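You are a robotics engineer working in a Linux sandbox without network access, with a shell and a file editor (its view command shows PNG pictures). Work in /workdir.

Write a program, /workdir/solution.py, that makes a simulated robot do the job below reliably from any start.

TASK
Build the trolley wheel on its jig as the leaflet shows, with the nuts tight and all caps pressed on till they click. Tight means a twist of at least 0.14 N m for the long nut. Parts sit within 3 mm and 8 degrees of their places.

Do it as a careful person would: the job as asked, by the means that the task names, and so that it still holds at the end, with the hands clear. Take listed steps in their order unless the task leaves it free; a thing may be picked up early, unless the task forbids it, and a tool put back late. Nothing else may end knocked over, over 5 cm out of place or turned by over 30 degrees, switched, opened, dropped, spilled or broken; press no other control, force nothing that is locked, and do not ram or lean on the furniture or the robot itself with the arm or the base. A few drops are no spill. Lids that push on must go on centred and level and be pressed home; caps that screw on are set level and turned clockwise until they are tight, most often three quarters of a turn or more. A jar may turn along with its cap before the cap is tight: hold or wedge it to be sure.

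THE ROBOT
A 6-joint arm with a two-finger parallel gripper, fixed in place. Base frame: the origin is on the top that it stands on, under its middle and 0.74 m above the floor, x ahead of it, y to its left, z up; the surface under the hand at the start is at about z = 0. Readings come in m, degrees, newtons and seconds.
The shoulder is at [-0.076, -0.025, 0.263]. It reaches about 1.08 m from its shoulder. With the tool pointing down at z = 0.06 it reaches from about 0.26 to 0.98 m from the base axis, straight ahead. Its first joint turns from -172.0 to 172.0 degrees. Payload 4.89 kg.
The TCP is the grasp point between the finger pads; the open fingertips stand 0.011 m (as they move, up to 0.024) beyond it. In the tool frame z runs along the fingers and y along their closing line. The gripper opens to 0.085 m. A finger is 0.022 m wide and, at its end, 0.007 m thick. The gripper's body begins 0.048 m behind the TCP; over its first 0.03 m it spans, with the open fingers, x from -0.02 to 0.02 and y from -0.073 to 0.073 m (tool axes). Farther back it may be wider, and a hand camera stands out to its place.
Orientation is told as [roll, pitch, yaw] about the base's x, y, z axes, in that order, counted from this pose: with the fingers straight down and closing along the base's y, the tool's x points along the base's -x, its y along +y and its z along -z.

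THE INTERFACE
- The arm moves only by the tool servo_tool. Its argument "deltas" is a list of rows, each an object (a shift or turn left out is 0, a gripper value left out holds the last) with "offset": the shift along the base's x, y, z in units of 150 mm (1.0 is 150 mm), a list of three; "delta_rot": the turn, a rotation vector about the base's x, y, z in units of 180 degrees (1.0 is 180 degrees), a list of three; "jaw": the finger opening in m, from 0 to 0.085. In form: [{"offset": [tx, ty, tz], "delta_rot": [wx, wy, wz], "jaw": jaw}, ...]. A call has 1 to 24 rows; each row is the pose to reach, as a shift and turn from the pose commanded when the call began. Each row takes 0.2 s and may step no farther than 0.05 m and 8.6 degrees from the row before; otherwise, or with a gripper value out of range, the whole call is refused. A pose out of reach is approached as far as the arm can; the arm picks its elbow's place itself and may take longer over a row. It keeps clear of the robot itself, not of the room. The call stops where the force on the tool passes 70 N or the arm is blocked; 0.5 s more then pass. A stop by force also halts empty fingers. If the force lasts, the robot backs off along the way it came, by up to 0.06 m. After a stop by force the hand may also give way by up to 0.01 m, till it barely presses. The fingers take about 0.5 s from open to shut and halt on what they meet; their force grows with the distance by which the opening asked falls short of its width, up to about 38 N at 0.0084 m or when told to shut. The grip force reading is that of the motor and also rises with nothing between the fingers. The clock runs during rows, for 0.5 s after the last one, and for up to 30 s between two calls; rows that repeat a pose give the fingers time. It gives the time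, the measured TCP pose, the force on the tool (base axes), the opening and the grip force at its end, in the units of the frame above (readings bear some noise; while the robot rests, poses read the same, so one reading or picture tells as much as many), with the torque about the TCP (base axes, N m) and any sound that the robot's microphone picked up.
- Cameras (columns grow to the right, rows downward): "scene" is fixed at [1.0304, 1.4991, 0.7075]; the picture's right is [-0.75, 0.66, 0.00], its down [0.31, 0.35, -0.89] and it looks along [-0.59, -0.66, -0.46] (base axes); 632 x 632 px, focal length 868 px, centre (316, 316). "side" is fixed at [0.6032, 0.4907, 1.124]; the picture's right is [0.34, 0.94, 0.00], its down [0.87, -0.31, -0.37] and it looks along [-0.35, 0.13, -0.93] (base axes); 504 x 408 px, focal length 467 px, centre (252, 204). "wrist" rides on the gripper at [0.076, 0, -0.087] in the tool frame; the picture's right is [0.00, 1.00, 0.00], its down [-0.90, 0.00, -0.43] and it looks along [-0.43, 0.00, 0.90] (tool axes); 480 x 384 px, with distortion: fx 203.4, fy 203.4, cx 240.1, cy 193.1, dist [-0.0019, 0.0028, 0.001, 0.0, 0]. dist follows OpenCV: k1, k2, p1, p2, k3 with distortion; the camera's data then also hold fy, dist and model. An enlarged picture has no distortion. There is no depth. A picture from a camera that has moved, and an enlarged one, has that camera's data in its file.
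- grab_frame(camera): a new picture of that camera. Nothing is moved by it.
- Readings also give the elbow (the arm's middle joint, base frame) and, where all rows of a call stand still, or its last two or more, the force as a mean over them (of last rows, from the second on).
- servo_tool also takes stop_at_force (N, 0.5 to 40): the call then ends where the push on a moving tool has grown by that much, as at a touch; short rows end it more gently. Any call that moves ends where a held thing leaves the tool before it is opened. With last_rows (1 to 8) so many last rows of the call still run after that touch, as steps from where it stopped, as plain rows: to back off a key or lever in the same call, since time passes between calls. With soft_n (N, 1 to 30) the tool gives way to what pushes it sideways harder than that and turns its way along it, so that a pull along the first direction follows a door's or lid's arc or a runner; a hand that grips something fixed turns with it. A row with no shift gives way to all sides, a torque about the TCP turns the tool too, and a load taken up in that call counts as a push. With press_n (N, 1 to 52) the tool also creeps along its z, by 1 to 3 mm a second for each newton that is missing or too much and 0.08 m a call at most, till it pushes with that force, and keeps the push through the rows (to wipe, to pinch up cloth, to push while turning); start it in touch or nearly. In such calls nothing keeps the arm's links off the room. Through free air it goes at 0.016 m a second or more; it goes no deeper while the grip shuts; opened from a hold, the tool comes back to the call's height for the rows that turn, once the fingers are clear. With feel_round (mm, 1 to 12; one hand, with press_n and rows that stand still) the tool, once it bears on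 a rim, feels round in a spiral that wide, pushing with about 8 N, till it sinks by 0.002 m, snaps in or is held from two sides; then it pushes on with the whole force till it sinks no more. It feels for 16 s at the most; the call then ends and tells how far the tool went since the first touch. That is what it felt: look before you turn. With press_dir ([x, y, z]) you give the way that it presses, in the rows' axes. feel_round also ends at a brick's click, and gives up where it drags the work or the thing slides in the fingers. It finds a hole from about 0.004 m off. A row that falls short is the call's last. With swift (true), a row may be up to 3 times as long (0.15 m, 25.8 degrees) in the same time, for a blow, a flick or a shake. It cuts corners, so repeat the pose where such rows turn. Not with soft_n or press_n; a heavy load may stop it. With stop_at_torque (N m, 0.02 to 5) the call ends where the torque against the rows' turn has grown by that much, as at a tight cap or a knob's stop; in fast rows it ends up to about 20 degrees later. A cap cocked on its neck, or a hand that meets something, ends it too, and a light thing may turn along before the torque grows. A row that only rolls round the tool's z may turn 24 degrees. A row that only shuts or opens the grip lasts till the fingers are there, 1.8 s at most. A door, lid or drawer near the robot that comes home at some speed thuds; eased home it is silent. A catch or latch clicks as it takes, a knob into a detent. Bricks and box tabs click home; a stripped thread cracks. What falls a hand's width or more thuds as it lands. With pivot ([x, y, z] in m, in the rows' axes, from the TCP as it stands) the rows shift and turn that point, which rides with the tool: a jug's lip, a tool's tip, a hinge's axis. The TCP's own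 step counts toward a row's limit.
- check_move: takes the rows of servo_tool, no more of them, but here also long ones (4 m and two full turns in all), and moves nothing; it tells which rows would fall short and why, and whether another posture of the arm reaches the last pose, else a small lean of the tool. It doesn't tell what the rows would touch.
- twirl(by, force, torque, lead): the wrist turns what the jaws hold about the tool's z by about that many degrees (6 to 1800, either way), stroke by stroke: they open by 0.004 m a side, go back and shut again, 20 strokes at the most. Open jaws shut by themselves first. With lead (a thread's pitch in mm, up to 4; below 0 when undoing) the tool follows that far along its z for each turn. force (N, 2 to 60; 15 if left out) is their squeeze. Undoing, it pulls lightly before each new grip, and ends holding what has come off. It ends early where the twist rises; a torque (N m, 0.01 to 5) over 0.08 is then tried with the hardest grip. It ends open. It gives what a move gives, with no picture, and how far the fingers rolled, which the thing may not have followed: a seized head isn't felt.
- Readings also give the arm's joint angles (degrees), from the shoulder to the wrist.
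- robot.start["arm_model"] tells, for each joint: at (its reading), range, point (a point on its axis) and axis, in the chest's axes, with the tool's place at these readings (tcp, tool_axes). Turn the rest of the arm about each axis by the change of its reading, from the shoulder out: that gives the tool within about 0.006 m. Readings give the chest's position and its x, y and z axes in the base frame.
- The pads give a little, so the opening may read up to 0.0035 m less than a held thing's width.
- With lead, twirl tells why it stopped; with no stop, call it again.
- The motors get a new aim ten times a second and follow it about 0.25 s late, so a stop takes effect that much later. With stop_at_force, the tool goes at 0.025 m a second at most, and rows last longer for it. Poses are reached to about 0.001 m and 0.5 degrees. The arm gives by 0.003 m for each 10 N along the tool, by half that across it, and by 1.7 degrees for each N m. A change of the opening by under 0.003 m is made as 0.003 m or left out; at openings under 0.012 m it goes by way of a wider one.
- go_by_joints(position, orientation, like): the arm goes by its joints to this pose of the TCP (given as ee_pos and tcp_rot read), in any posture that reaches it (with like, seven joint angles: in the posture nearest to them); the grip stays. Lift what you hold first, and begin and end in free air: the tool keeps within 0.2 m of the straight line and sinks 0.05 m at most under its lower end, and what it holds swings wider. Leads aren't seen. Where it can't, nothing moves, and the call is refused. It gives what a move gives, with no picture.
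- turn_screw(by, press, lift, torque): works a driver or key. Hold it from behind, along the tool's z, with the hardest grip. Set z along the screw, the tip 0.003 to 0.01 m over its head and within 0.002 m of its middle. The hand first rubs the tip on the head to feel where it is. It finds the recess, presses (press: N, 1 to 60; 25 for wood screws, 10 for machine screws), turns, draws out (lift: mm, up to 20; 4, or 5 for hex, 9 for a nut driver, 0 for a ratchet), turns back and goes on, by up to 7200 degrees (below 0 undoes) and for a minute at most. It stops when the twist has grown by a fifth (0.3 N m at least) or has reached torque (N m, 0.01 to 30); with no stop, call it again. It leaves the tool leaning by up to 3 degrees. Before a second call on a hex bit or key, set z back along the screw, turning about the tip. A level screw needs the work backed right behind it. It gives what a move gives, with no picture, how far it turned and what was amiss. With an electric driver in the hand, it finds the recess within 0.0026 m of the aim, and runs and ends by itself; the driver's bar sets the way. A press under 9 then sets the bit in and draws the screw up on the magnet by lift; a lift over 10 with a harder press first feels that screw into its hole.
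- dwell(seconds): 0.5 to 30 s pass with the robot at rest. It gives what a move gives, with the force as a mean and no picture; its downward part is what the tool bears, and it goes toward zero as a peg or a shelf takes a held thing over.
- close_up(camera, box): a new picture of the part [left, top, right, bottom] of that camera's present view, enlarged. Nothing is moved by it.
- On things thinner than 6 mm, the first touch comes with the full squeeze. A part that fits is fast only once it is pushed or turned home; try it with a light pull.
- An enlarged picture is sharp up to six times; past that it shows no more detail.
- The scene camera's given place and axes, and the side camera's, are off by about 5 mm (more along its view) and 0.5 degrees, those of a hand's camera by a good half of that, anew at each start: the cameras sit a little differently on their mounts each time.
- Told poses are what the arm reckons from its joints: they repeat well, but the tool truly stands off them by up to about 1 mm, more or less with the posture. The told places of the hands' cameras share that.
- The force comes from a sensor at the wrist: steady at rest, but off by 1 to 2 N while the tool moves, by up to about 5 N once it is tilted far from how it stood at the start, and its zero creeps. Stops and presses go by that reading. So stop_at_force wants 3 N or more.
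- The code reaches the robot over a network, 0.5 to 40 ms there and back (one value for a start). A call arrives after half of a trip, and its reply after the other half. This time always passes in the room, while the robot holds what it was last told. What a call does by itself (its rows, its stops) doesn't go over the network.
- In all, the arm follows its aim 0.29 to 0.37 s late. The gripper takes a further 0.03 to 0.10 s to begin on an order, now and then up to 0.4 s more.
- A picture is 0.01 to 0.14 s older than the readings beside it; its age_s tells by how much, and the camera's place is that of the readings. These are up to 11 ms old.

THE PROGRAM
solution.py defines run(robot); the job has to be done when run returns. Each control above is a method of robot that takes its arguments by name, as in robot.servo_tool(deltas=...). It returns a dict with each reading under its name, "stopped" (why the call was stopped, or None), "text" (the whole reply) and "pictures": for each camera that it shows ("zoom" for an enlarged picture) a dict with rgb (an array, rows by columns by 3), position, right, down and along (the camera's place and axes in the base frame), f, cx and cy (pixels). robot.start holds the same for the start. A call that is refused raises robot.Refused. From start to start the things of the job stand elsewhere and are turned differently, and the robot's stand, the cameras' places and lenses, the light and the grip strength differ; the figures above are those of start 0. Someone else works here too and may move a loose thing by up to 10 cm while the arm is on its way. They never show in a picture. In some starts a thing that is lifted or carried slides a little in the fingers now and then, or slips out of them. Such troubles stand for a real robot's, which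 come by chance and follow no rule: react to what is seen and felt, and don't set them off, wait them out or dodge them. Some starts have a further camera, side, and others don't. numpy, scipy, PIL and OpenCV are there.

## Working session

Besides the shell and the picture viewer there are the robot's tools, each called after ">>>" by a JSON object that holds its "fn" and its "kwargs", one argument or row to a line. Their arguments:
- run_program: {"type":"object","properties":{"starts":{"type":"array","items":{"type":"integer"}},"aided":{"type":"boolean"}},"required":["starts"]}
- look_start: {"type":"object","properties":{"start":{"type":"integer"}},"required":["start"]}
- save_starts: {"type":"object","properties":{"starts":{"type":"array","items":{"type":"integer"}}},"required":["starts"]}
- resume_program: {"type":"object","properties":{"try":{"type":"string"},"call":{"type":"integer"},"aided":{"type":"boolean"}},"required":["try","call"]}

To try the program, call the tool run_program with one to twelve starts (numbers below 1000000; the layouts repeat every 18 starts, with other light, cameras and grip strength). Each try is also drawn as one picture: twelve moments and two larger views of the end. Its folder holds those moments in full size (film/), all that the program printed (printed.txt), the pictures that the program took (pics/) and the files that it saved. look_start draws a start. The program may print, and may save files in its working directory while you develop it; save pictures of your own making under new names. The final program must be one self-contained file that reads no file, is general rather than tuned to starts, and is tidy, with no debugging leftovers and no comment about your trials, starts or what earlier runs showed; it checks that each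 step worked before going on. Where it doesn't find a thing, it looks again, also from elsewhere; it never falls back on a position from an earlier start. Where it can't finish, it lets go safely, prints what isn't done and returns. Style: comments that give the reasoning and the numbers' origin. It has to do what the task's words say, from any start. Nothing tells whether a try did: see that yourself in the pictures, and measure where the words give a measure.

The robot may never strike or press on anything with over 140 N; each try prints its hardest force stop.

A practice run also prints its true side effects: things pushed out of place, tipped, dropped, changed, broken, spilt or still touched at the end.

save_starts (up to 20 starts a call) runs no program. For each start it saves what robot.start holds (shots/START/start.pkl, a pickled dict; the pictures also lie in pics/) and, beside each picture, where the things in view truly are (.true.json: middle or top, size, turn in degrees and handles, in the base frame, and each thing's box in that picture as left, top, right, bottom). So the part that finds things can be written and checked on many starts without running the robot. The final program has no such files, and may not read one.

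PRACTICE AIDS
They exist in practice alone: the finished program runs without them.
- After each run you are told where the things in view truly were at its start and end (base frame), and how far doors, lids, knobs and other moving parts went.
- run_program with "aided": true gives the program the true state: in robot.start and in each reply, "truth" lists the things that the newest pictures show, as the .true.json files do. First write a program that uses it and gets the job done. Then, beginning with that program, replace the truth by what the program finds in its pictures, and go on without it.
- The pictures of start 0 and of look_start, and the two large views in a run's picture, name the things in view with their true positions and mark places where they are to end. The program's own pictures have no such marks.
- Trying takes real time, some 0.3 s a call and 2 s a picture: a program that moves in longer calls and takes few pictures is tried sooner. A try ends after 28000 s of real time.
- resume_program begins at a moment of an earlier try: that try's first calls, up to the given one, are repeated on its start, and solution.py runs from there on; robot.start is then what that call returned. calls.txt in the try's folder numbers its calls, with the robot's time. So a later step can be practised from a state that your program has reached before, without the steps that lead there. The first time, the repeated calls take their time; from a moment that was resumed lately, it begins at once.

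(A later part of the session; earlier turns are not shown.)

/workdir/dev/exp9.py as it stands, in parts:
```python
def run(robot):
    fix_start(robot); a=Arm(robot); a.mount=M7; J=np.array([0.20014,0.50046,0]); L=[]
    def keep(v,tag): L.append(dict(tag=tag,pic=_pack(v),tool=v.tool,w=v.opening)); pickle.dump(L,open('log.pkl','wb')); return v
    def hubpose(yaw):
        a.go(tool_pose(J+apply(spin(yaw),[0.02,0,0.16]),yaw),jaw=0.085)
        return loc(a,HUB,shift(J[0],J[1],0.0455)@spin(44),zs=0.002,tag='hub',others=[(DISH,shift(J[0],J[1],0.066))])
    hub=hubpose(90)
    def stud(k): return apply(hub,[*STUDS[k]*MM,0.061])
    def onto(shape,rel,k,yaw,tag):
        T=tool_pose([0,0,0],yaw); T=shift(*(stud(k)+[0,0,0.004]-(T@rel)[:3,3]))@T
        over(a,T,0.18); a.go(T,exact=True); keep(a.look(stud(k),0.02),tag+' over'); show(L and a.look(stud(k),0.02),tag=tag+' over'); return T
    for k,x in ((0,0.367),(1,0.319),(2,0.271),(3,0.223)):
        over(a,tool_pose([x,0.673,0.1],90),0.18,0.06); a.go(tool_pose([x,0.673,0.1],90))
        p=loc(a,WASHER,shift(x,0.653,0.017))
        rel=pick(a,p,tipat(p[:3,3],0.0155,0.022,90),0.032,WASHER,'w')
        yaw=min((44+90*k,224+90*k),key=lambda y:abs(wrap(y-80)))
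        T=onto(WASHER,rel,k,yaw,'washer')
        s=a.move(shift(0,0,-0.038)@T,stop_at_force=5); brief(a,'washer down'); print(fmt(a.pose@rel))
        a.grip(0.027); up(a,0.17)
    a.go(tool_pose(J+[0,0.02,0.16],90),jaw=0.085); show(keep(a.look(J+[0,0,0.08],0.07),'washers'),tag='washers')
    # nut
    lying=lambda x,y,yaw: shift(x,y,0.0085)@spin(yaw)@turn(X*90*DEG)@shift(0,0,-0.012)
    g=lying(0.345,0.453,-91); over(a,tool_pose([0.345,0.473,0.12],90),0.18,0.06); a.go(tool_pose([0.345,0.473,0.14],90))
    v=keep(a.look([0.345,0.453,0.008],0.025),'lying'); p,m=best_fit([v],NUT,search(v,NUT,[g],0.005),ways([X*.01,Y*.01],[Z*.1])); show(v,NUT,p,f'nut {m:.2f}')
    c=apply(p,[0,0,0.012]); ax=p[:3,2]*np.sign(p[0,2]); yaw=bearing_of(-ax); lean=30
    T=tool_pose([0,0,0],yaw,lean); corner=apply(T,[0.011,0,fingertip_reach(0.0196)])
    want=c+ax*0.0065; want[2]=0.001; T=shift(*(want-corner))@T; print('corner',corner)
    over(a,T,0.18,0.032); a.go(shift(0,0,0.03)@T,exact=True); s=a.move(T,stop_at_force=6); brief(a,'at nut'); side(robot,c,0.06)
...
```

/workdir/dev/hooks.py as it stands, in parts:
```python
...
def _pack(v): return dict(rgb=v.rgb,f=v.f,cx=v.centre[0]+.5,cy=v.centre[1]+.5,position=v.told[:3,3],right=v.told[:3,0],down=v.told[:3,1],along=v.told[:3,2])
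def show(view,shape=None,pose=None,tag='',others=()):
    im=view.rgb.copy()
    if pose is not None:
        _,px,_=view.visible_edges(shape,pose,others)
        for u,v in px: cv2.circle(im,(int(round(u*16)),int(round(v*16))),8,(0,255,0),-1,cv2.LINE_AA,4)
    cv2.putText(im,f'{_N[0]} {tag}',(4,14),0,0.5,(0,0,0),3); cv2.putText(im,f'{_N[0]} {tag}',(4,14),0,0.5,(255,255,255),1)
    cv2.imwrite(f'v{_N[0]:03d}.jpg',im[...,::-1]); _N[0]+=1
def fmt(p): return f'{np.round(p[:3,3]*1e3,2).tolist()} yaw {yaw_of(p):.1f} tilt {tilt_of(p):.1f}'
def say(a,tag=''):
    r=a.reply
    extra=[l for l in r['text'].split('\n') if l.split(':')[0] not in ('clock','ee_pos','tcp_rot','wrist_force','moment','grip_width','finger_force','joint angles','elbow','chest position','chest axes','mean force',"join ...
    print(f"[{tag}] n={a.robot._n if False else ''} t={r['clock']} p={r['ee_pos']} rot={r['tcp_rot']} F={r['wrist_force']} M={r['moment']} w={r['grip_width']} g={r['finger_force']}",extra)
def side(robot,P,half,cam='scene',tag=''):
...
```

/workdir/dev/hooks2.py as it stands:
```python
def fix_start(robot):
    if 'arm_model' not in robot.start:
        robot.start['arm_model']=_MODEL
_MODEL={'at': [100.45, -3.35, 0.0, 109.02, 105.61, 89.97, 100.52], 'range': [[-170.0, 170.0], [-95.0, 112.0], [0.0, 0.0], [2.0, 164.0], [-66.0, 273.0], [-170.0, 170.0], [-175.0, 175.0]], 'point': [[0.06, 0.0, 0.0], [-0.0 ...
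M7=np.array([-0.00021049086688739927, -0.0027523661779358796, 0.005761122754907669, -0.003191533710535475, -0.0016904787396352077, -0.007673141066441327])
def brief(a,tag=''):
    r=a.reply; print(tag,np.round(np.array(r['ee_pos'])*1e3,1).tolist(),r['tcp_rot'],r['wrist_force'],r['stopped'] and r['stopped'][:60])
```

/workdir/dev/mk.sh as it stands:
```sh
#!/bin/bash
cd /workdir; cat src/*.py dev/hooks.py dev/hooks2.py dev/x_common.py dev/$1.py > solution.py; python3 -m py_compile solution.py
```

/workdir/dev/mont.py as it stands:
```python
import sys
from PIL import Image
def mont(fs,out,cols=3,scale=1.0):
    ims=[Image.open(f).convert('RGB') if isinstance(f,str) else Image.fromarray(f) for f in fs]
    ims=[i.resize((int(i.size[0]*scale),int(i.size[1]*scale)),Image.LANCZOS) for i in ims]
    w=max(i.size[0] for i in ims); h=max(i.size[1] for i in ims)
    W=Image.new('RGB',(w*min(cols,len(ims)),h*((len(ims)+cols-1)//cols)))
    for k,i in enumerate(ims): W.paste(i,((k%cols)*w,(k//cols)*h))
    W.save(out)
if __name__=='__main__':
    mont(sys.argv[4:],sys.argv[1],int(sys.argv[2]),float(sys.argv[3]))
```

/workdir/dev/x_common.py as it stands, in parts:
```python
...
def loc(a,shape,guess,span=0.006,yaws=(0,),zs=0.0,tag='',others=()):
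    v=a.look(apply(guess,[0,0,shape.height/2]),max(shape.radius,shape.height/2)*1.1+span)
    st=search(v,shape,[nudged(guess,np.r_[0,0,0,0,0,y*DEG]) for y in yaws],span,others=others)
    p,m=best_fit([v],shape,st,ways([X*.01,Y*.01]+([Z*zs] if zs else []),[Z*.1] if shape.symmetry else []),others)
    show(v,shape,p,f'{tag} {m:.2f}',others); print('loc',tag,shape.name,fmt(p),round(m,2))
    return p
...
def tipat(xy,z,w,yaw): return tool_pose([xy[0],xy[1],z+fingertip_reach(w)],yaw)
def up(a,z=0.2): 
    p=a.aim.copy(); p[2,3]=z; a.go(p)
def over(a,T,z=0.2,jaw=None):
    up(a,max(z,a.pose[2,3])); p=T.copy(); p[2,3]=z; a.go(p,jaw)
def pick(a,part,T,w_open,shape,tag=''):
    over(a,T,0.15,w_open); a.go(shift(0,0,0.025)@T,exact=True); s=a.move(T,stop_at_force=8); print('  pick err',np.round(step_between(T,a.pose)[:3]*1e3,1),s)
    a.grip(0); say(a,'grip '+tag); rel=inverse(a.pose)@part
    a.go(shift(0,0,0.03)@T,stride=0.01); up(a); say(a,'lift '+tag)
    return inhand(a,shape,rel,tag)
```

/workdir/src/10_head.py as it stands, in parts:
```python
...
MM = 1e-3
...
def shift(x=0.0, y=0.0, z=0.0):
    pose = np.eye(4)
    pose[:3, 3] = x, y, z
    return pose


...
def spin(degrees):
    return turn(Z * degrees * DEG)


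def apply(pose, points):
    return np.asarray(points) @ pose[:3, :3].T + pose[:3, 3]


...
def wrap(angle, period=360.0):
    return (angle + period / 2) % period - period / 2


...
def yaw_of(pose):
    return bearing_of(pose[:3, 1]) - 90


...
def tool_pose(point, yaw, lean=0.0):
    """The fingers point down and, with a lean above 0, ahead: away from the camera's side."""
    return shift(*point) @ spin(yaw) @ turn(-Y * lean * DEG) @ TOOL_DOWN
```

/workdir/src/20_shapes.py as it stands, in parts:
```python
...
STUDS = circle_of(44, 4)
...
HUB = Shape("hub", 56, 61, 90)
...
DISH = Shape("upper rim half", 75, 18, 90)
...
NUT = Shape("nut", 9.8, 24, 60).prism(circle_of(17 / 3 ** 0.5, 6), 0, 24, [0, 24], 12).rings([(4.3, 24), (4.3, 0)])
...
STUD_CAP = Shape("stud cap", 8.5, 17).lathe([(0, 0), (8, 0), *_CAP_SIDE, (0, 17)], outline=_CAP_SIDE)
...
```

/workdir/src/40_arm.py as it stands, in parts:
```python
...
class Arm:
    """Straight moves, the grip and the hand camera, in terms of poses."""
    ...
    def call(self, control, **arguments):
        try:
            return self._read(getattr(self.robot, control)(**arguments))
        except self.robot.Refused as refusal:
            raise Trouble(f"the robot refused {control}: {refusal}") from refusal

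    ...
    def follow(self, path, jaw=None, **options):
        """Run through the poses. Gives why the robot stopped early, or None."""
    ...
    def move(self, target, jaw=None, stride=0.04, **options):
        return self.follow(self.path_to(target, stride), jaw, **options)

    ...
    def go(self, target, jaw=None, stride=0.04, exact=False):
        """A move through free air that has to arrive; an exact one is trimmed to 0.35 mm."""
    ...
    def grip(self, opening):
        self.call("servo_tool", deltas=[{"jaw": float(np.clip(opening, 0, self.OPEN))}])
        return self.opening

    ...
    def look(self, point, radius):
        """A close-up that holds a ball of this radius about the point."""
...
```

>>> {"fn": "resume_program", "kwargs": {
  "try": "014_start7",
  "call": 359
}}

```text
start 7: the program crashed; ended at 484 s after 64 calls; force stops 0; side effects: none; picture: runs/015_start7/film.png
truly, at the start (base frame, m): studded hub middle [0.097, 0.606, 0.031], turned 168.0 degrees; sealed bearing middle [0.082, 0.458, 0.004], turned 37.0 degrees; sealed bearing middle [0.347, 0.583, 0.004], turned -163.0 degrees; spacer tube middle [0.395, 0.354, 0.009], turned 157.0 degrees; rim half middle [0.128, 0.915, 0.009], turned 101.0 degrees; rim half middle [0.336, 0.933, 0.009], turned 116.0 degrees; solid tyre middle [0.119, 0.233, 0.025], turned 91.0 degrees; flat washer middle [0.367, 0.653, 0.019], turned 90.0 degrees; flat washer middle [0.319, 0.653, 0.019], turned 90.0 degrees; flat washer middle [0.271, 0.653, 0.019], turned 90.0 degrees; flat washer middle [0.223, 0.653, 0.019], turned 90.0 degrees; long nut middle [0.339, 0.786, 0.009], turned -83.0 degrees; stud cap middle [0.147, 0.717, 0.009], turned -82.0 degrees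; long nut middle [0.317, 0.349, 0.009], turned -19.0 degrees; stud cap middle [0.276, 0.577, 0.009], turned -153.0 degrees; long nut middle [0.345, 0.453, 0.009], turned -91.0 degrees
truly, at the end (base frame, m): studded hub middle [0.2, 0.5, 0.077], turned 90.0 degrees; sealed bearing middle [0.2, 0.5, 0.082], turned -158.0 degrees; rim half middle [0.201, 0.5, 0.058], turned 89.0 degrees; rim half middle [0.201, 0.499, 0.076], turned 90.0 degrees; solid tyre middle [0.202, 0.499, 0.067], turned 91.0 degrees; flat washer middle [0.232, 0.531, 0.072], turned 44.0 degrees; flat washer middle [0.17, 0.531, 0.072], turned 133.0 degrees; flat washer middle [0.243, 0.615, 0.015], turned 44.0 degrees; flat washer middle [0.223, 0.653, 0.019], turned 90.0 degrees; long nut middle [0.339, 0.786, 0.009], turned -83.0 degrees; stud cap middle [0.147, 0.717, 0.009], turned -82.0 degrees; long nut middle [0.317, 0.349, 0.009], turned -19.0 degrees; stud cap middle [0.276, 0.577, 0.009], turned -153.0 degrees; long nut middle [0.345, 0.453, 0.009], turned -91.0 degrees; stud cap middle [0.078, 0.411, 0.009], turned 27.0 degrees; long nut middle [0.345, 0.51, 0.009], turned 153.0 degrees
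loc hub hub [200.69, 500.26, 45.6] yaw 44.6 tilt 0.0 0.97
loc  washer [367.06, 653.02, 17.0] yaw 0.0 tilt 0.0 1.0
  pick err [-0.2 -0.  -0.1] None
[grip w] n= t=423.9 p=[0.3669, 0.653, 0.0395] rot=[0.2, -0.1, 89.9] F=[0.7, 0.4, -1.4] M=[-0.06, 0.11, 0.01] w=0.022 g=40.9 []
[lift w] n= t=426.8 p=[0.3668, 0.653, 0.1999] rot=[0.2, -0.1, 89.9] F=[0.2, -0.3, -1.8] M=[0.05, 0.06, 0.0] w=0.022 g=41.2 []
held w washer d [-0.37  0.24  0.64] rot [-0.01  0.02 -0.  ] 0.86
washer down [231.8, 531.2, 95.8] [-0.1, 0.0, 43.7] [0.5, -0.2, -1.1] None
[232.08, 531.41, 72.66] yaw -46.2 tilt 0.3
loc  washer [319.08, 652.84, 17.0] yaw 0.0 tilt 0.0 0.99
  pick err [ 0.  -0.2 -0.3] None
[grip w] n= t=450.3 p=[0.319, 0.6526, 0.0394] rot=[-0.3, 0.0, 90.2] F=[-0.2, 0.4, -1.2] M=[-0.06, 0.02, 0.01] w=0.022 g=40.7 []
[lift w] n= t=453.3 p=[0.3193, 0.6525, 0.2] rot=[-0.3, 0.0, 90.2] F=[0.1, 0.0, -1.7] M=[-0.01, 0.04, 0.01] w=0.022 g=40.8 []
held w washer d [-0.21  0.02  0.59] rot [ 0.06  0.2  -0.  ] 0.92
washer down [170.0, 530.8, 96.4] [0.1, 0.0, 133.7] [0.9, -0.1, -0.5] None
[169.62, 531.07, 73.41] yaw 43.5 tilt 0.4
loc  washer [270.97, 652.93, 17.0] yaw 0.0 tilt 0.0 0.98
  pick err [-0.2 -0.3  0.4] None
[grip w] n= t=481.0 p=[0.2708, 0.6525, 0.0399] rot=[0.1, 0.0, 89.9] F=[0.8, -0.2, -1.1] M=[0.04, 0.13, 0.03] w=0.022 g=40.8 []
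Traceback (most recent call last):
  File "solution.py", line 587, in run
    rel=pick(a,p,tipat(p[:3,3],0.0155,0.022,90),0.032,WASHER,'w')
  File "solution.py", line 571, in pick
    a.go(shift(0,0,0.03)@T,stride=0.01); up(a); say(a,'lift '+tag)
                                         ~~^^^
  File "solution.py", line 565, in up
    p=a.aim.copy(); p[2,3]=z; a.go(p)
                              ~~~~^^^
  File "solution.py", line 465, in go
    raise Trouble(f"the arm didn't get to {np.round(target[:3, 3], 3)}: {stopped or 'out of reach'}")
<run_path>.Trouble: the arm didn't get to [0.271 0.653 0.2  ]: stopped in row 4: the held thing left the tool; the commanded pose is now the measured one
```

```bash
cd /workdir && tail -1 runs/015_start7/calls.txt; python3 - <<'E'
s=open('dev/exp9.py').read()
old=s[s.index("    for k,x in ((0,0.367)"):s.index("    a.go(tool_pose(J+[0,0.02,0.16],90),jaw=0.085); show(keep")]
s=s.replace(old,'')
s=s.replace("    hub=hubpose(90)\n","    say(a,'start'); a.call('dwell',seconds=1); say(a,'dwell'); a.go(tool_pose([0.25,0.65,0.2],90),jaw=0.085); show(keep(a.look([0.25,0.62,0],0.1),'dropped'),tag='dropped'); hub=hubpose(90)\n")
open('dev/exp9.py','w').write(s)
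E
dev/mk.sh exp9
```

```text
423 483.9 s servo_tool
```

>>> {"fn": "resume_program", "kwargs": {
  "try": "015_start7",
  "call": 423
}}

```text
start 7: the program ran to its end; ended at 547 s after 55 calls; force stops 0; side effects: sw nut2 is still touched; picture: runs/016_start7/film.png
truly, at the start (base frame, m): studded hub middle [0.097, 0.606, 0.031], turned 168.0 degrees; sealed bearing middle [0.082, 0.458, 0.004], turned 37.0 degrees; sealed bearing middle [0.347, 0.583, 0.004], turned -163.0 degrees; spacer tube middle [0.395, 0.354, 0.009], turned 157.0 degrees; rim half middle [0.128, 0.915, 0.009], turned 101.0 degrees; rim half middle [0.336, 0.933, 0.009], turned 116.0 degrees; solid tyre middle [0.119, 0.233, 0.025], turned 91.0 degrees; flat washer middle [0.367, 0.653, 0.019], turned 90.0 degrees; flat washer middle [0.319, 0.653, 0.019], turned 90.0 degrees; flat washer middle [0.271, 0.653, 0.019], turned 90.0 degrees; flat washer middle [0.223, 0.653, 0.019], turned 90.0 degrees; long nut middle [0.339, 0.786, 0.009], turned -83.0 degrees; stud cap middle [0.147, 0.717, 0.009], turned -82.0 degrees; long nut middle [0.317, 0.349, 0.009], turned -19.0 degrees; stud cap middle [0.276, 0.577, 0.009], turned -153.0 degrees; long nut middle [0.345, 0.453, 0.009], turned -91.0 degrees
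truly, at the end (base frame, m): studded hub middle [0.2, 0.5, 0.077], turned 90.0 degrees; sealed bearing middle [0.2, 0.5, 0.082], turned -158.0 degrees; rim half middle [0.201, 0.5, 0.058], turned 89.0 degrees; rim half middle [0.201, 0.499, 0.076], turned 90.0 degrees; solid tyre middle [0.202, 0.499, 0.067], turned 91.0 degrees; flat washer middle [0.232, 0.531, 0.072], turned 44.0 degrees; flat washer middle [0.17, 0.531, 0.072], turned 133.0 degrees; flat washer middle [0.271, 0.653, 0.019], turned 90.0 degrees; flat washer middle [0.223, 0.653, 0.019], turned 90.0 degrees; long nut middle [0.339, 0.786, 0.009], turned -83.0 degrees; stud cap middle [0.147, 0.717, 0.009], turned -82.0 degrees; long nut middle [0.317, 0.349, 0.009], turned -19.0 degrees; stud cap middle [0.276, 0.577, 0.009], turned -153.0 degrees; long nut middle [0.232, 0.532, 0.103], turned -45.0 degrees; stud cap middle [0.078, 0.411, 0.009], turned 27.0 degrees; long nut middle [0.345, 0.51, 0.009], turned 153.0 degrees
[start] n= t=483.9 p=[0.2705, 0.6524, 0.1996] rot=[0.1, 0.1, 89.9] F=[0.3, 0.1, -1.9] M=[-0.05, 0.06, 0.0] w=0.022 g=40.9 []
[dwell] n= t=485.5 p=[0.2706, 0.6525, 0.1996] rot=[0.1, 0.0, 89.9] F=[0.5, -0.2, -1.7] M=[0.0, 0.1, 0.0] w=0.022 g=40.9 []
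loc hub hub [200.41, 500.28, 45.61] yaw 44.6 tilt 0.0 0.94
corner [-0.00255713 -0.00030363 -0.02646019]
at nut [353.7, 454.1, 27.9] [0.2, -29.8, -173.5] [3.9, 0.9, -0.7] None
[grip nut] n= t=505.5 p=[0.3537, 0.4541, 0.0278] rot=[0.2, -29.8, -173.5] F=[3.9, 0.8, -0.9] M=[-0.09, 0.6, 0.04] w=0.0196 g=40.9 []
held nut nut d [ 0.48 -0.4  -0.  ] rot [0.21 0.22 0.09] 1.0
axis [ 0.00347891  0.00300532 -0.99998943]
[leaning] n= t=518.2 p=[0.4089, 0.4198, 0.1418] rot=[0.1, 60.1, 0.1] F=[6.2, 1.8, -1.5] M=[-0.16, 0.68, 0.23] w=0.0196 g=40.8 []
[25.9 45.6  0.  77.5 65.7 67.8 13.5]
stood [408.9, 419.7, 21.9] [-0.1, 59.9, -0.1] [5.8, 1.7, 0.3] stopped in row 1: the force on the tool changed by as much a
[-3.27543135e-04  2.18308516e-05  7.88556548e-04 -8.75506109e-04
 -1.74456529e-03 -2.34591155e-04]
loc upright nut [390.03, 419.43, 0.0] yaw 30.3 tilt 0.0 1.0
  pick err [ 0.5 -0.3 -0.5] None
[grip nut] n= t=539.0 p=[0.3905, 0.4191, 0.0398] rot=[0.0, -0.3, 90.7] F=[0.5, 0.0, -1.2] M=[-0.02, 0.12, 0.02] w=0.0167 g=40.4 []
[lift nut] n= t=541.7 p=[0.39, 0.4193, 0.1996] rot=[0.1, 0.1, 90.7] F=[0.3, 0.0, -2.0] M=[-0.01, 0.06, 0.0] w=0.0167 g=41.0 []
held nut nut d [ 0.44 -0.59  0.02] rot [ 0.07 -0.12 -0.29] 1.0
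[nut down] n= t=547.2 p=[0.232, 0.5314, 0.1304] rot=[0.1, -0.1, 45.2] F=[1.3, -0.3, -1.2] M=[0.04, 0.2, 0.01] w=0.0167 g=40.1 []
[231.87, 531.19, 90.57] yaw -14.9 tilt 0.1 [0.23172341 0.53118832 0.10660783]
```

```bash
cd /workdir && tail -1 runs/016_start7/calls.txt; python3 dev/mont.py tmp/m.png 5 0.7 runs/016_start7/v*.jpg; cat > dev/exp10.py <<'E'
def run(robot):
    fix_start(robot); a=Arm(robot); a.mount=M7; J=np.array([0.20014,0.50046,0]); S=np.array([0.23172,0.53119,0.1066])
    foot=lambda: round((a.pose[2,3]-0.03983)*1e3,2)
    s=a.move(shift(0,0,-0.02)@a.aim,stop_at_force=4); say(a,'nut down'); print(foot()); side(robot,S,0.04)
    for k in range(6):
        r=a.call('twirl',by=360,lead=1.25,torque=0.25,force=20); print(r['text'].replace('\n',' | ')[:700]); print(foot()); side(robot,S,0.04); show(a.look(S,0.03))
E
dev/mk.sh exp10
```

```text
478 547.2 s close_up
```

View /workdir/tmp/m.png

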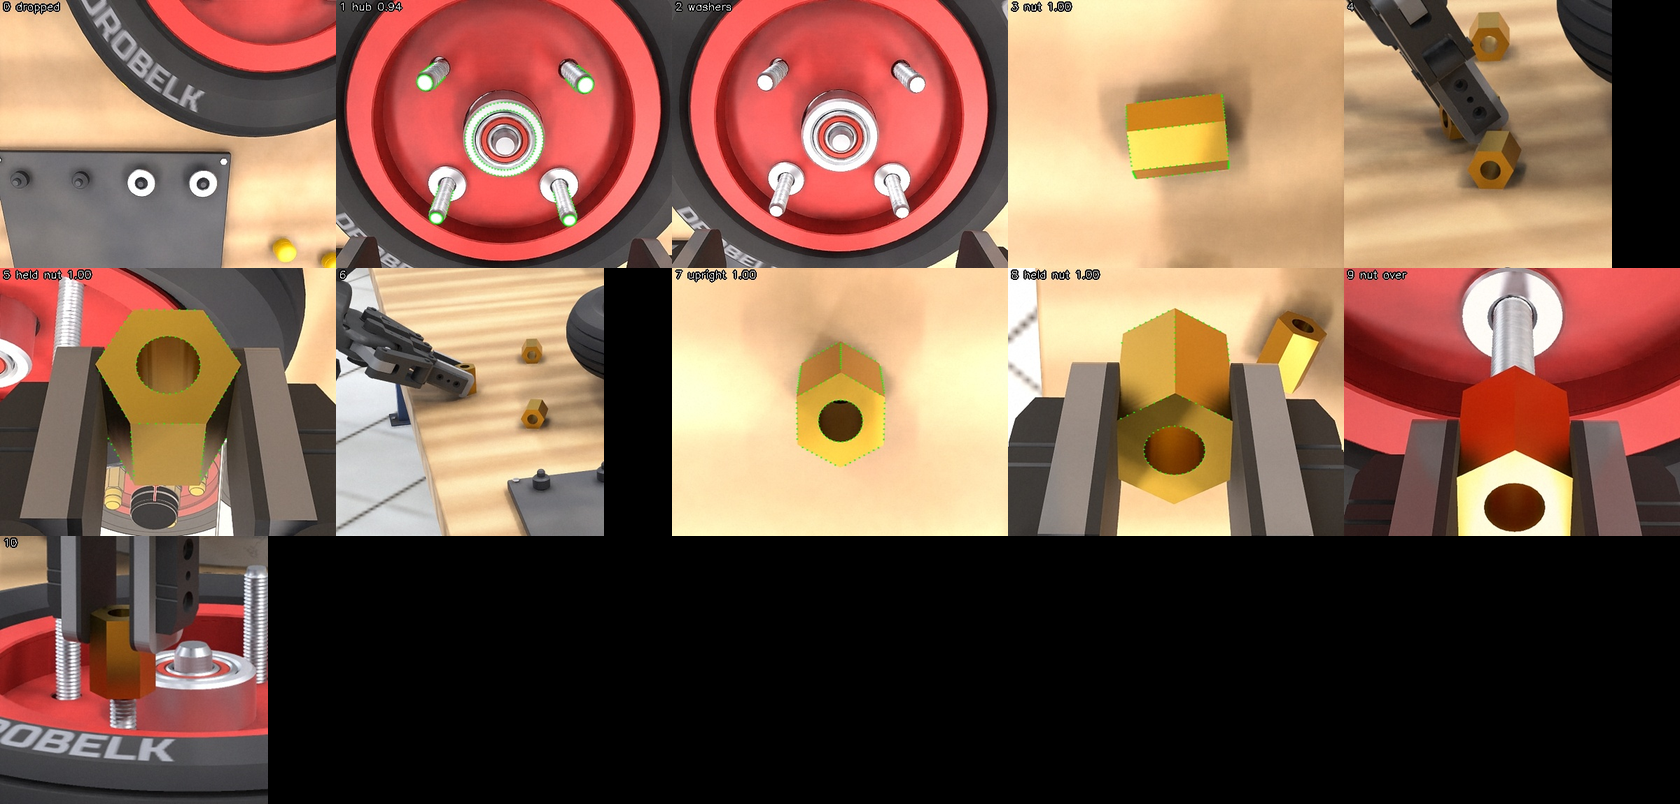

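>>> {"fn": "resume_program", "kwargs": {
  "try": "016_start7",
  "call": 478
}}

```text
start 7: the program ran to its end; ended at 720 s after 22 calls; force stops 0; side effects: none; picture: runs/017_start7/film.png
truly, at the start (base frame, m): studded hub middle [0.097, 0.606, 0.031], turned 168.0 degrees; sealed bearing middle [0.082, 0.458, 0.004], turned 37.0 degrees; sealed bearing middle [0.347, 0.583, 0.004], turned -163.0 degrees; spacer tube middle [0.395, 0.354, 0.009], turned 157.0 degrees; rim half middle [0.128, 0.915, 0.009], turned 101.0 degrees; rim half middle [0.336, 0.933, 0.009], turned 116.0 degrees; solid tyre middle [0.119, 0.233, 0.025], turned 91.0 degrees; flat washer middle [0.367, 0.653, 0.019], turned 90.0 degrees; flat washer middle [0.319, 0.653, 0.019], turned 90.0 degrees; flat washer middle [0.271, 0.653, 0.019], turned 90.0 degrees; flat washer middle [0.223, 0.653, 0.019], turned 90.0 degrees; long nut middle [0.339, 0.786, 0.009], turned -83.0 degrees; stud cap middle [0.147, 0.717, 0.009], turned -82.0 degrees; long nut middle [0.317, 0.349, 0.009], turned -19.0 degrees; stud cap middle [0.276, 0.577, 0.009], turned -153.0 degrees; long nut middle [0.345, 0.453, 0.009], turned -91.0 degrees
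truly, at the end (base frame, m): studded hub middle [0.2, 0.5, 0.077], turned 89.0 degrees; sealed bearing middle [0.2, 0.5, 0.082], turned -158.0 degrees; rim half middle [0.201, 0.5, 0.058], turned 89.0 degrees; rim half middle [0.201, 0.499, 0.076], turned 89.0 degrees; solid tyre middle [0.202, 0.499, 0.067], turned 91.0 degrees; flat washer middle [0.232, 0.531, 0.071], turned 43.0 degrees; flat washer middle [0.17, 0.531, 0.072], turned 133.0 degrees; flat washer middle [0.271, 0.653, 0.019], turned 90.0 degrees; flat washer middle [0.223, 0.653, 0.019], turned 90.0 degrees; long nut middle [0.339, 0.786, 0.009], turned -83.0 degrees; stud cap middle [0.147, 0.717, 0.009], turned -82.0 degrees; long nut middle [0.317, 0.349, 0.009], turned -19.0 degrees; stud cap middle [0.276, 0.577, 0.009], turned -153.0 degrees; long nut middle [0.232, 0.531, 0.085], turned -44.0 degrees; stud cap middle [0.078, 0.411, 0.009], turned 27.0 degrees; long nut middle [0.345, 0.51, 0.009], turned 153.0 degrees
.5, 13.4] | elbow: [0.1471, 0.155, 0.6491] | chest position: [-0.0002, -0.0001, 0.263] | chest axes: [[1.0, 0.0, 0.0], [0.0, 1.0, 0.0], [0.0, 0.0, 1.0]] | fingers rolled: 360.0 | strokes: 4
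78.57
clock: 606.0 | ee_pos: [0.2315, 0.5311, 0.1171] | tcp_rot: [-1.0, 0.0, 45.3] | wrist_force: [0.3, -0.2, -1.3] | mean force: [0.17, 0.03, -1.45] | moment: [0.0, 0.06, 0.0] | grip_width: 0.026 | finger_force: 0.1 | joint angles: [58.6, 24.9, 0.0, 112.5, 137.2, 90.9, 13.4] | elbow: [0.147, 0.1562, 0.649] | chest position: [-0.0002, -0.0001, 0.263] | chest axes: [[1.0, 0.0, 0.0], [0.0, 1.0, 0.0], [0.0, 0.0, 1.0]] | fingers rolled: 360.0 | strokes: 4
77.27
clock: 634.1 | ee_pos: [0.2317, 0.5315, 0.1154] | tcp_rot: [-1.2, -0.1, 45.4] | wrist_force: [0.4, -0.2, -1.5] | mean force: [0.49, -0.35, -1.58] | moment: [0.0, 0.08, 0.01] | grip_width: 0.026 | finger_force: 0.0 | joint angles: [58.7, 25.1, 0.0, 112.7, 137.7, 91.2, 13.4] | elbow: [0.148, 0.1579, 0.6481] | chest position: [-0.0002, -0.0001, 0.263] | chest axes: [[1.0, 0.0, 0.0], [0.0, 1.0, 0.0], [0.0, 0.0, 1.0]] | fingers rolled: 360.0 | strokes: 4
75.57
clock: 662.7 | ee_pos: [0.2319, 0.5316, 0.1133] | tcp_rot: [-1.8, -0.3, 45.3] | wrist_force: [0.3, -0.1, -1.0] | mean force: [0.39, -0.14, -0.93] | moment: [-0.03, 0.05, 0.01] | grip_width: 0.026 | finger_force: 0.1 | joint angles: [59.0, 25.4, 0.0, 112.6, 137.9, 91.8, 13.7] | elbow: [0.148, 0.16, 0.647] | chest position: [-0.0002, -0.0001, 0.263] | chest axes: [[1.0, 0.0, 0.0], [0.0, 1.0, 0.0], [0.0, 0.0, 1.0]] | fingers rolled: 360.0 | strokes: 4
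73.47
clock: 691.6 | ee_pos: [0.2311, 0.5317, 0.1119] | tcp_rot: [-2.9, -0.7, 45.3] | wrist_force: [-0.3, -0.3, -1.9] | mean force: [0.03, -0.27, -1.8] | moment: [0.02, -0.04, -0.01] | grip_width: 0.026 | finger_force: 0.2 | joint angles: [59.6, 25.7, 0.0, 112.5, 138.2, 93.0, 14.4] | elbow: [0.1471, 0.1628, 0.646] | chest position: [-0.0002, -0.0001, 0.263] | chest axes: [[1.0, 0.0, 0.0], [0.0, 1.0, 0.0], [0.0, 0.0, 1.0]] | fingers rolled: 360.0 | strokes: 4
72.07
clock: 719.9 | ee_pos: [0.2312, 0.5321, 0.1099] | tcp_rot: [-3.6, -0.9, 45.0] | wrist_force: [-0.1, -0.2, -1.4] | mean force: [0.08, -0.11, -1.33] | moment: [-0.01, -0.02, 0.01] | grip_width: 0.0264 | finger_force: 0.2 | joint angles: [60.0, 26.0, 0.0, 112.4, 138.3, 93.7, 14.9] | elbow: [0.1469, 0.1653, 0.6451] | chest position: [-0.0002, -0.0001, 0.263] | chest axes: [[1.0, 0.0, 0.0], [0.0, 1.0, 0.0], [0.0, 0.0, 1.0]] | fingers rolled: 360.0 | strokes: 4
70.07
```

```bash
cd /workdir && head -4 runs/017_start7/printed.txt | cut -c1-700; python3 dev/mont.py tmp/m.png 5 0.7 runs/017_start7/v*.jpg; tail -22 runs/017_start7/calls.txt | paste - - - -
```

```text
[nut down] n= t=548.6 p=[0.2317, 0.5311, 0.1203] rot=[0.1, -0.1, 45.2] F=[0.0, -0.3, 0.0] M=[-0.04, 0.06, 0.02] w=0.0167 g=40.9 ["stopped in row 1: the force on the tool changed by as much as was asked; the commanded pose now lies on the row's line, as far along as the tool got"]
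80.47
clock: 577.0 | ee_pos: [0.2316, 0.5313, 0.1184] | tcp_rot: [-0.6, 0.1, 45.0] | wrist_force: [0.9, 0.5, -1.5] | mean force: [0.74, 0.43, -1.73] | moment: [-0.1, 0.15, -0.01] | grip_width: 0.026 | finger_force: 0.0 | joint angles: [58.4, 24.7, 0.0, 112.6, 137.1, 90.5, 13.4] | elbow: [0.1471, 0.155, 0.6491] | chest position: [-0.0002, -0.0001, 0.263] | chest axes: [[1.0, 0.0, 0.0], [0.0, 1.0, 0.0], [0.0, 0.0, 1.0]] | fingers rolled: 360.0 | strokes: 4
78.57
479 547.2 s grab_frame	480 548.6 s servo_tool	481 548.6 s grab_frame	482 548.6 s close_up
483 577.0 s twirl	484 577.0 s close_up	485 577.1 s close_up	486 606.0 s twirl
487 606.0 s close_up	488 606.1 s close_up	489 634.1 s twirl	490 634.1 s close_up
491 634.1 s close_up	492 662.7 s twirl	493 662.7 s close_up	494 662.7 s close_up
495 691.6 s twirl	496 691.6 s close_up	497 691.6 s close_up	498 719.9 s twirl
499 719.9 s close_up	500 720.0 s close_up		
```

View /workdir/tmp/m.png

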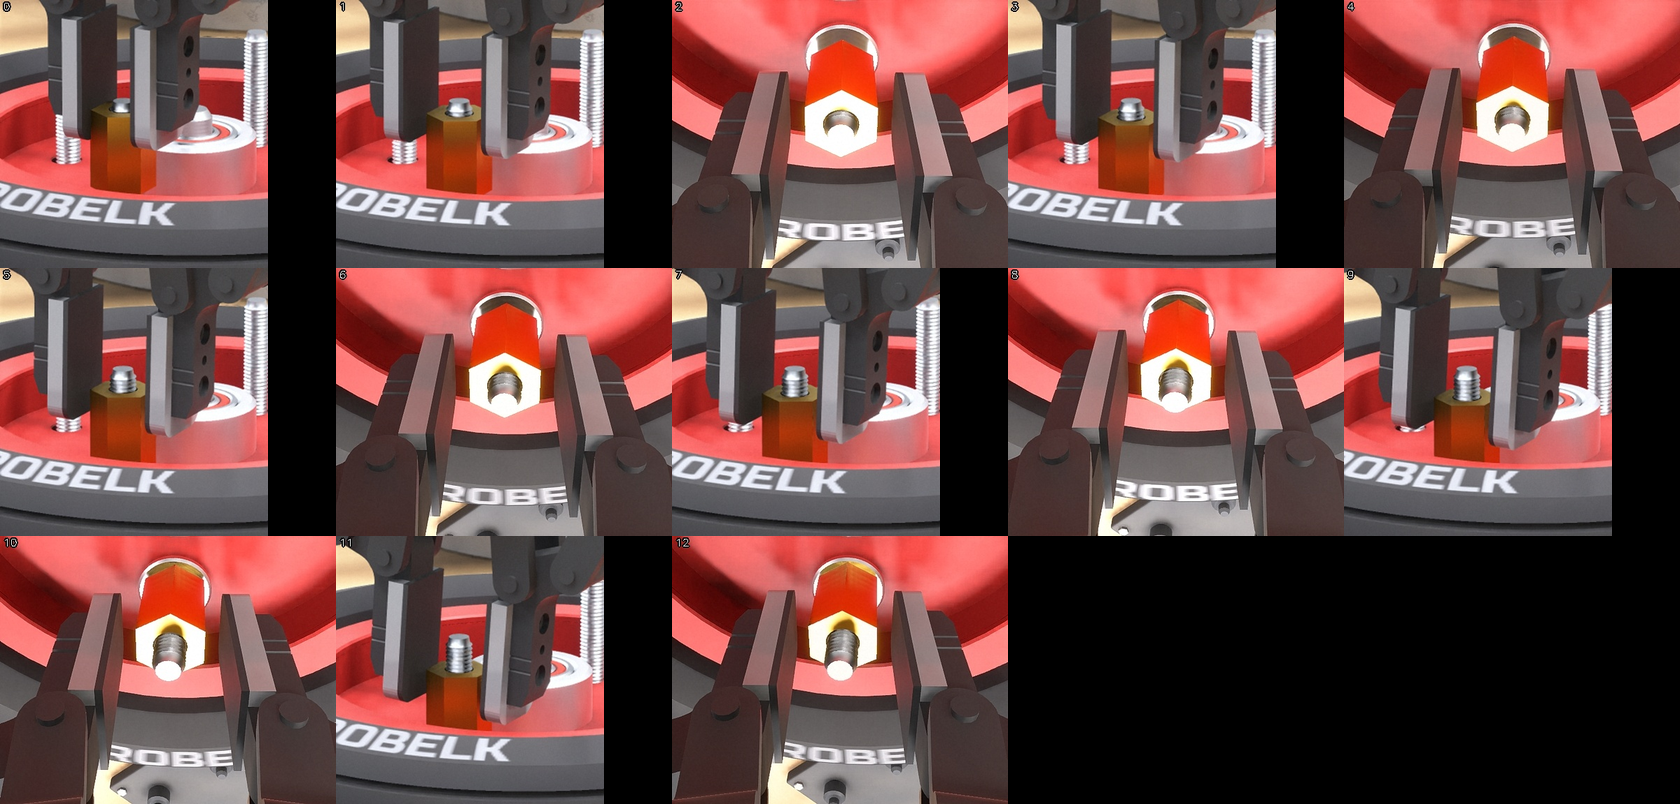

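```bash
cd /workdir && cat > dev/exp11.py <<'E'
def run(robot):
    fix_start(robot); a=Arm(robot); a.mount=M7; J=np.array([0.20014,0.50046,0]); S=np.array([0.23172,0.53119,0.1066])
    up(a,0.16); a.go(tool_pose([*S[:2],0.15],45),jaw=0.05)
    def nut(): return loc(a,NUT,shift(*S[:2],0.073),span=0.003,yaws=range(0,60,6),zs=0.004,tag='nut')
    p=nut(); yaw=100+wrap(yaw_of(p)-100,60)
    T=tipat(S,0.0885,0.017,yaw); a.go(shift(0,0,0.03)@T,jaw=0.027,exact=True); a.move(T,stop_at_force=8); a.grip(0); say(a,'grip')
    for k in range(1,40):
        s=a.follow([tipat(S,0.0885,0.017,yaw-5*k)]*2); r=a.reply
        print(k*5,round(wrap(yaw-yaw_of(a.pose)),1),r['moment'],r['wrist_force'],r['grip_width'],s,[l for l in r['text'].split('\n') if 'ound' in l or 'heard' in l])
        if abs(r['moment'][2])>0.9: break
    a.grip(0.027); up(a,0.16); a.go(tool_pose([*S[:2],0.15],45),jaw=0.05); nut()
E
dev/mk.sh exp11
```

```text
(no output)
```

>>> {"fn": "resume_program", "kwargs": {
  "try": "017_start7",
  "call": 500
}}

```text
start 7: the program ran to its end; ended at 782 s after 52 calls; force stops 0; side effects: none; picture: runs/018_start7/film.png
truly, at the start (base frame, m): studded hub middle [0.097, 0.606, 0.031], turned 168.0 degrees; sealed bearing middle [0.082, 0.458, 0.004], turned 37.0 degrees; sealed bearing middle [0.347, 0.583, 0.004], turned -163.0 degrees; spacer tube middle [0.395, 0.354, 0.009], turned 157.0 degrees; rim half middle [0.128, 0.915, 0.009], turned 101.0 degrees; rim half middle [0.336, 0.933, 0.009], turned 116.0 degrees; solid tyre middle [0.119, 0.233, 0.025], turned 91.0 degrees; flat washer middle [0.367, 0.653, 0.019], turned 90.0 degrees; flat washer middle [0.319, 0.653, 0.019], turned 90.0 degrees; flat washer middle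 [0.271, 0.653, 0.019], turned 90.0 degrees; flat washer middle [0.223, 0.653, 0.019], turned 90.0 degrees; long nut middle [0.339, 0.786, 0.009], turned -83.0 degrees; stud cap middle [0.147, 0.717, 0.009], turned -82.0 degrees; long nut middle [0.317, 0.349, 0.009], turned -19.0 degrees; stud cap middle [0.276, 0.577, 0.009], turned -153.0 degrees; long nut middle [0.345, 0.453, 0.009], turned -91.0 degrees
truly, at the end (base frame, m): studded hub middle [0.2, 0.5, 0.077], turned 85.0 degrees; sealed bearing middle [0.2, 0.5, 0.082], turned -158.0 degrees; rim half middle [0.2, 0.499, 0.076], turned 85.0 degrees; solid tyre middle [0.201, 0.499, 0.067], turned 87.0 degrees; flat washer middle [0.234, 0.529, 0.071], turned 36.0 degrees; flat washer middle [0.171, 0.533, 0.072], turned 129.0 degrees; flat washer middle [0.271, 0.653, 0.019], turned 90.0 degrees; flat washer middle [0.223, 0.653, 0.019], turned 90.0 degrees; long nut middle [0.339, 0.786, 0.009], turned -83.0 degrees; stud cap middle [0.147, 0.717, 0.009], turned -82.0 degrees; long nut middle [0.317, 0.349, 0.009], turned -19.0 degrees; stud cap middle [0.276, 0.577, 0.009], turned -153.0 degrees; long nut middle [0.233, 0.528, 0.085], turned -70.0 degrees; long nut middle [0.345, 0.51, 0.009], turned 153.0 degrees; stud cap middle [0.101, 0.73, 0.009], turned 83.0 degrees; centre cap middle [0.244, 0.399, 0.012], turned -17.0 degrees
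 0.06] w=0.0167 g=40.8 []
5 4.6 [-0.05, -0.14, 0.28] [1.1, -1.9, -1.8] 0.0167 None []
10 9.5 [0.02, 0.05, 0.31] [3.0, -5.1, -0.7] 0.0167 None []
15 14.5 [-0.07, 0.03, 0.35] [3.0, -3.7, -1.3] 0.0173 None []
20 19.5 [-0.16, -0.08, 0.44] [3.4, -4.3, -0.8] 0.0173 None []
25 24.4 [-0.18, -0.06, 0.46] [4.1, -4.3, -0.3] 0.0177 None []
30 29.4 [-0.16, -0.15, 0.41] [5.8, -2.1, -1.6] 0.0181 None []
35 34.4 [-0.07, -0.01, 0.39] [7.4, -1.0, -1.7] 0.0188 None []
40 39.8 [-0.01, 0.04, 0.35] [7.8, 1.3, -1.8] 0.0192 None []
45 44.4 [-0.09, 0.0, 0.28] [6.8, -3.2, -1.9] 0.0192 None []
50 49.9 [-0.05, -0.08, 0.25] [6.8, -2.3, -1.2] 0.0196 None []
55 54.7 [-0.1, -0.16, 0.18] [6.0, -2.9, -1.3] 0.0196 None []
60 60.1 [-0.02, -0.07, 0.09] [5.9, -2.4, -1.5] 0.0192 None []
65 65.0 [-0.15, -0.05, 0.03] [5.3, -2.8, -2.0] 0.0192 None []
70 70.3 [-0.06, 0.02, -0.05] [3.8, -3.3, -1.9] 0.0184 None []
75 75.5 [-0.09, 0.07, -0.15] [2.6, -1.5, -1.1] 0.0177 None []
80 79.9 [0.0, -0.02, 0.21] [0.2, -0.5, -2.2] 0.0173 None []
85 84.2 [-0.01, -0.06, 0.4] [3.2, -3.4, -1.8] 0.0173 None []
90 89.4 [-0.09, -0.09, 0.45] [5.6, -5.9, -1.5] 0.0181 None []
95 94.5 [-0.15, 0.07, 0.41] [2.7, -7.4, -0.5] 0.0184 None []
100 99.4 [-0.17, 0.15, 0.31] [2.5, -4.0, -0.2] 0.0188 None []
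105 104.6 [-0.07, 0.12, 0.28] [1.7, -7.3, -0.2] 0.0192 None []
110 109.8 [-0.22, 0.07, 0.18] [2.6, -3.1, -1.6] 0.0196 None []
115 114.8 [-0.2, 0.1, 0.18] [1.3, -5.7, -1.5] 0.0196 None []
120 120.0 [-0.14, 0.12, 0.1] [-0.5, -1.7, -2.3] 0.0196 None []
125 125.1 [-0.09, 0.05, 0.03] [1.5, -4.1, -1.0] 0.0192 None []
130 130.2 [-0.18, 0.12, -0.04] [0.1, -3.4, -0.9] 0.0188 None []
135 135.4 [-0.11, 0.05, -0.11] [1.5, -3.4, -1.2] 0.0184 None []
140 140.6 [-0.27, 0.11, -0.22] [-0.8, -2.7, -0.2] 0.0177 None []
145 144.7 [-0.15, 0.09, 0.31] [0.4, -3.1, -1.4] 0.0173 None []
150 149.0 [-0.09, 0.03, 0.51] [0.3, -4.5, -2.0] 0.0177 None []
155 154.5 [-0.02, 0.02, 0.33] [0.1, 0.2, -1.8] 0.0184 None []
160 159.4 [-0.05, 0.04, 0.42] [1.8, 1.1, -4.0] 0.0188 None []
165 164.4 [-0.07, 0.24, 0.32] [2.3, 1.4, -2.0] 0.0192 None []
170 169.6 [-0.07, 0.13, 0.28] [1.8, 1.7, -2.4] 0.0192 None []
175 174.9 [0.11, 0.07, 0.23] [5.1, 1.8, -2.1] 0.0196 None []
180 179.9 [0.04, 0.01, 0.2] [4.4, 2.6, -2.1] 0.0196 None []
185 -174.7 [-0.02, 0.08, 0.08] [4.8, 3.0, -1.8] 0.0192 None []
190 -170.0 [-0.01, 0.03, 0.01] [4.6, 1.7, -2.5] 0.0192 None []
195 -164.6 [0.04, -0.04, -0.05] [4.5, 3.4, -2.5] 0.0184 None []
loc nut nut [233.26, 528.7, 72.86] yaw 19.7 tilt 0.0 0.89
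```

```bash
cd /workdir && cat > dev/exp12.py <<'E'
def run(robot):
    fix_start(robot); a=Arm(robot); a.mount=M7; J=np.array([0.20014,0.50046,0]); L=[]
    def keep(v,tag): L.append(dict(tag=tag,pic=_pack(v),tool=v.tool,w=v.opening)); pickle.dump(L,open('log.pkl','wb')); show(v,tag=tag); return v
    def hubpose(yaw):
        a.go(tool_pose(J+apply(spin(yaw),[0.02,0,0.16]),yaw),jaw=0.085)
        return loc(a,HUB,shift(J[0],J[1],0.0455)@spin(42),yaws=(-3,0,3),zs=0.002,tag='hub',others=[(DISH,shift(J[0],J[1],0.066))])
    up(a,0.18); hub=hubpose(90); S=apply(hub,[*STUDS[0]*MM,0.061]); xy=(0.147,0.717)
    over(a,tool_pose([xy[0],xy[1]+0.02,0.08],90),0.18,0.06); a.go(tool_pose([xy[0],xy[1]+0.02,0.08],90))
    p=loc(a,STUD_CAP,shift(*xy,0)); keep(a.look(p[:3,3]+[0,0,0.008],0.015),'cap')
    a.go(tool_pose([xy[0],xy[1]+0.01,0.09],90,-25)); keep(a.look(p[:3,3]+[0,0,0.008],0.015),'cap')
    a.go(tool_pose([xy[0],xy[1]-0.04,0.06],90,25)); keep(a.look(p[:3,3]+[0,0,0.008],0.015),'cap')
    a.go(tool_pose([xy[0],xy[1],0.1],90))
    rel=pick(a,p,tipat(p[:3,3],0.004,0.017,90),0.028,STUD_CAP,'cap'); keep(a.look(apply(a.pose@rel,[0,0,0.008]),0.015),'cap held')
    T=tool_pose([0,0,0],42); T=shift(*(S+[0,0,0.004]-(T@rel)[:3,3]))@T
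    over(a,T,0.18); a.go(T,exact=True)
    s=a.move(shift(0,0,-0.016)@T,stop_at_force=4); say(a,'cap down'); print(fmt(a.pose@rel),S); side(robot,S,0.04); T=a.aim
    for k in range(1,12):
        s=a.follow([shift(0,0,-0.002*k)@T]*3); r=a.reply
        print(k,'foot',round((a.pose@rel)[2,3]*1e3,2),r.get('mean force'),r['grip_width'],s,[k for k in r if k not in ('clock','ee_pos','tcp_rot','wrist_force','mean force','moment','grip_width','finger_force','joint angles','elbow','chest position','chest axes','text','stopped','pictures')]); 
        if 'click' in r['text']: print(r['text'],{k:v for k,v in r.items() if 'click' in str(v) and k!='text'})
        a.aim=shift(0,0,-0.002*k)@T
        if s or r['wrist_force'][2]>30: break
    side(robot,S,0.04); keep(a.look(S,0.02),'cap pressed')
    a.move(T); a.grip(0.027); up(a,0.16); a.go(tool_pose([*S[:2],0.155],45),jaw=0.05); keep(a.look(S,0.02),'cap on'); side(robot,S,0.04)
E
dev/mk.sh exp12; tail -1 runs/018_start7/calls.txt
```

```text
552 781.9 s close_up
```

>>> {"fn": "resume_program", "kwargs": {
  "try": "018_start7",
  "call": 552
}}

```text
start 7: the program ran to its end; ended at 829 s after 49 calls; force stops 0; side effects: none; picture: runs/019_start7/film.png
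truly, at the start (base frame, m): studded hub middle [0.097, 0.606, 0.031], turned 168.0 degrees; sealed bearing middle [0.082, 0.458, 0.004], turned 37.0 degrees; sealed bearing middle [0.347, 0.583, 0.004], turned -163.0 degrees; spacer tube middle [0.395, 0.354, 0.009], turned 157.0 degrees; rim half middle [0.128, 0.915, 0.009], turned 101.0 degrees; rim half middle [0.336, 0.933, 0.009], turned 116.0 degrees; solid tyre middle [0.119, 0.233, 0.025], turned 91.0 degrees; flat washer middle [0.367, 0.653, 0.019], turned 90.0 degrees; flat washer middle [0.319, 0.653, 0.019], turned 90.0 degrees; flat washer middle [0.271, 0.653, 0.019], turned 90.0 degrees; flat washer middle [0.223, 0.653, 0.019], turned 90.0 degrees; long nut middle [0.339, 0.786, 0.009], turned -83.0 degrees; stud cap middle [0.147, 0.717, 0.009], turned -82.0 degrees; long nut middle [0.317, 0.349, 0.009], turned -19.0 degrees; stud cap middle [0.276, 0.577, 0.009], turned -153.0 degrees; long nut middle [0.345, 0.453, 0.009], turned -91.0 degrees
truly, at the end (base frame, m): studded hub middle [0.2, 0.5, 0.077], turned 85.0 degrees; sealed bearing middle [0.2, 0.5, 0.082], turned -158.0 degrees; rim half middle [0.201, 0.499, 0.076], turned 85.0 degrees; solid tyre middle [0.201, 0.499, 0.067], turned 87.0 degrees; flat washer middle [0.234, 0.529, 0.071], turned 36.0 degrees; flat washer middle [0.172, 0.534, 0.072], turned 129.0 degrees; flat washer middle [0.271, 0.653, 0.019], turned 90.0 degrees; flat washer middle [0.223, 0.653, 0.019], turned 90.0 degrees; long nut middle [0.339, 0.786, 0.009], turned -83.0 degrees; stud cap middle [0.234, 0.529, 0.108], turned -123.0 degrees; long nut middle [0.317, 0.349, 0.009], turned -19.0 degrees; stud cap middle [0.276, 0.577, 0.009], turned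 -153.0 degrees; long nut middle [0.234, 0.529, 0.085], turned -70.0 degrees; long nut middle [0.345, 0.51, 0.009], turned 153.0 degrees; stud cap middle [0.101, 0.73, 0.009], turned 83.0 degrees; centre cap middle [0.244, 0.399, 0.012], turned -17.0 degrees
loc hub hub [200.09, 500.12, 45.63] yaw 40.4 tilt 0.0 0.89
loc  stud cap [147.06, 716.55, 0.0] yaw 0.0 tilt 0.0 1.0
  pick err [ 0.2 -0.  -0.6] None
[grip cap] n= t=801.8 p=[0.1472, 0.7164, 0.028] rot=[0.1, 0.0, 90.1] F=[0.6, 0.2, -0.9] M=[-0.02, 0.11, 0.02] w=0.0167 g=41.0 []
[lift cap] n= t=804.6 p=[0.1468, 0.716, 0.1999] rot=[0.1, 0.1, 90.1] F=[0.8, 0.1, -2.0] M=[-0.03, 0.13, 0.0] w=0.0167 g=41.0 []
held cap stud cap d [-0.  0. -0.] rot [0. 0. 0.] 0.0
[cap down] n= t=811.4 p=[0.2333, 0.5284, 0.1275] rot=[0.1, -0.1, 42.2] F=[0.4, 0.4, -0.9] M=[-0.06, 0.03, 0.01] w=0.0167 g=40.9 ["stopped in row 1: the force on the tool changed by as much as was asked; the commanded pose now lies on the row's line, as far along as the tool got"]
[233.35, 528.64, 99.5] yaw -47.9 tilt 0.1 [0.23361054 0.52861905 0.10662928]
1 foot 99.5 [-0.08, -0.32, 3.26] 0.0167 None ["joints allow a turn about the tool's z of"]
2 foot 99.4 [-0.78, -1.41, 8.17] 0.0167 None ["joints allow a turn about the tool's z of"]
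3 foot 99.3 [-1.73, -2.99, 13.25] 0.0167 None ["joints allow a turn about the tool's z of"]
4 foot 99.3 [-1.7, -1.98, 17.63] 0.0167 None ["joints allow a turn about the tool's z of"]
5 foot 98.2 [-3.44, -6.35, 21.54] 0.0167 None ["joints allow a turn about the tool's z of", 'heard']
6 foot 98.0 [-3.34, -6.93, 25.03] 0.0167 None ["joints allow a turn about the tool's z of"]
7 foot 95.9 [-3.3, -6.85, 25.69] 0.0167 None ["joints allow a turn about the tool's z of"]
8 foot 94.1 [-2.63, -4.81, 25.18] 0.0167 None ["joints allow a turn about the tool's z of"]
9 foot 93.1 [-3.73, -4.73, 26.29] 0.0167 None ["joints allow a turn about the tool's z of"]
10 foot 93.0 [-4.88, -6.41, 31.36] 0.0167 None ["joints allow a turn about the tool's z of"]
```

```bash
cd /workdir && python3 dev/mont.py tmp/m.png 4 0.85 runs/019_start7/v*.jpg; grep -n -i "heard\|click" runs/019_start7/calls.txt runs/019_start7/printed.txt | cut -c1-200
```

```text
runs/019_start7/printed.txt:13:5 foot 98.2 [-3.44, -6.35, 21.54] 0.0167 None ["joints allow a turn about the tool's z of", 'heard']
```

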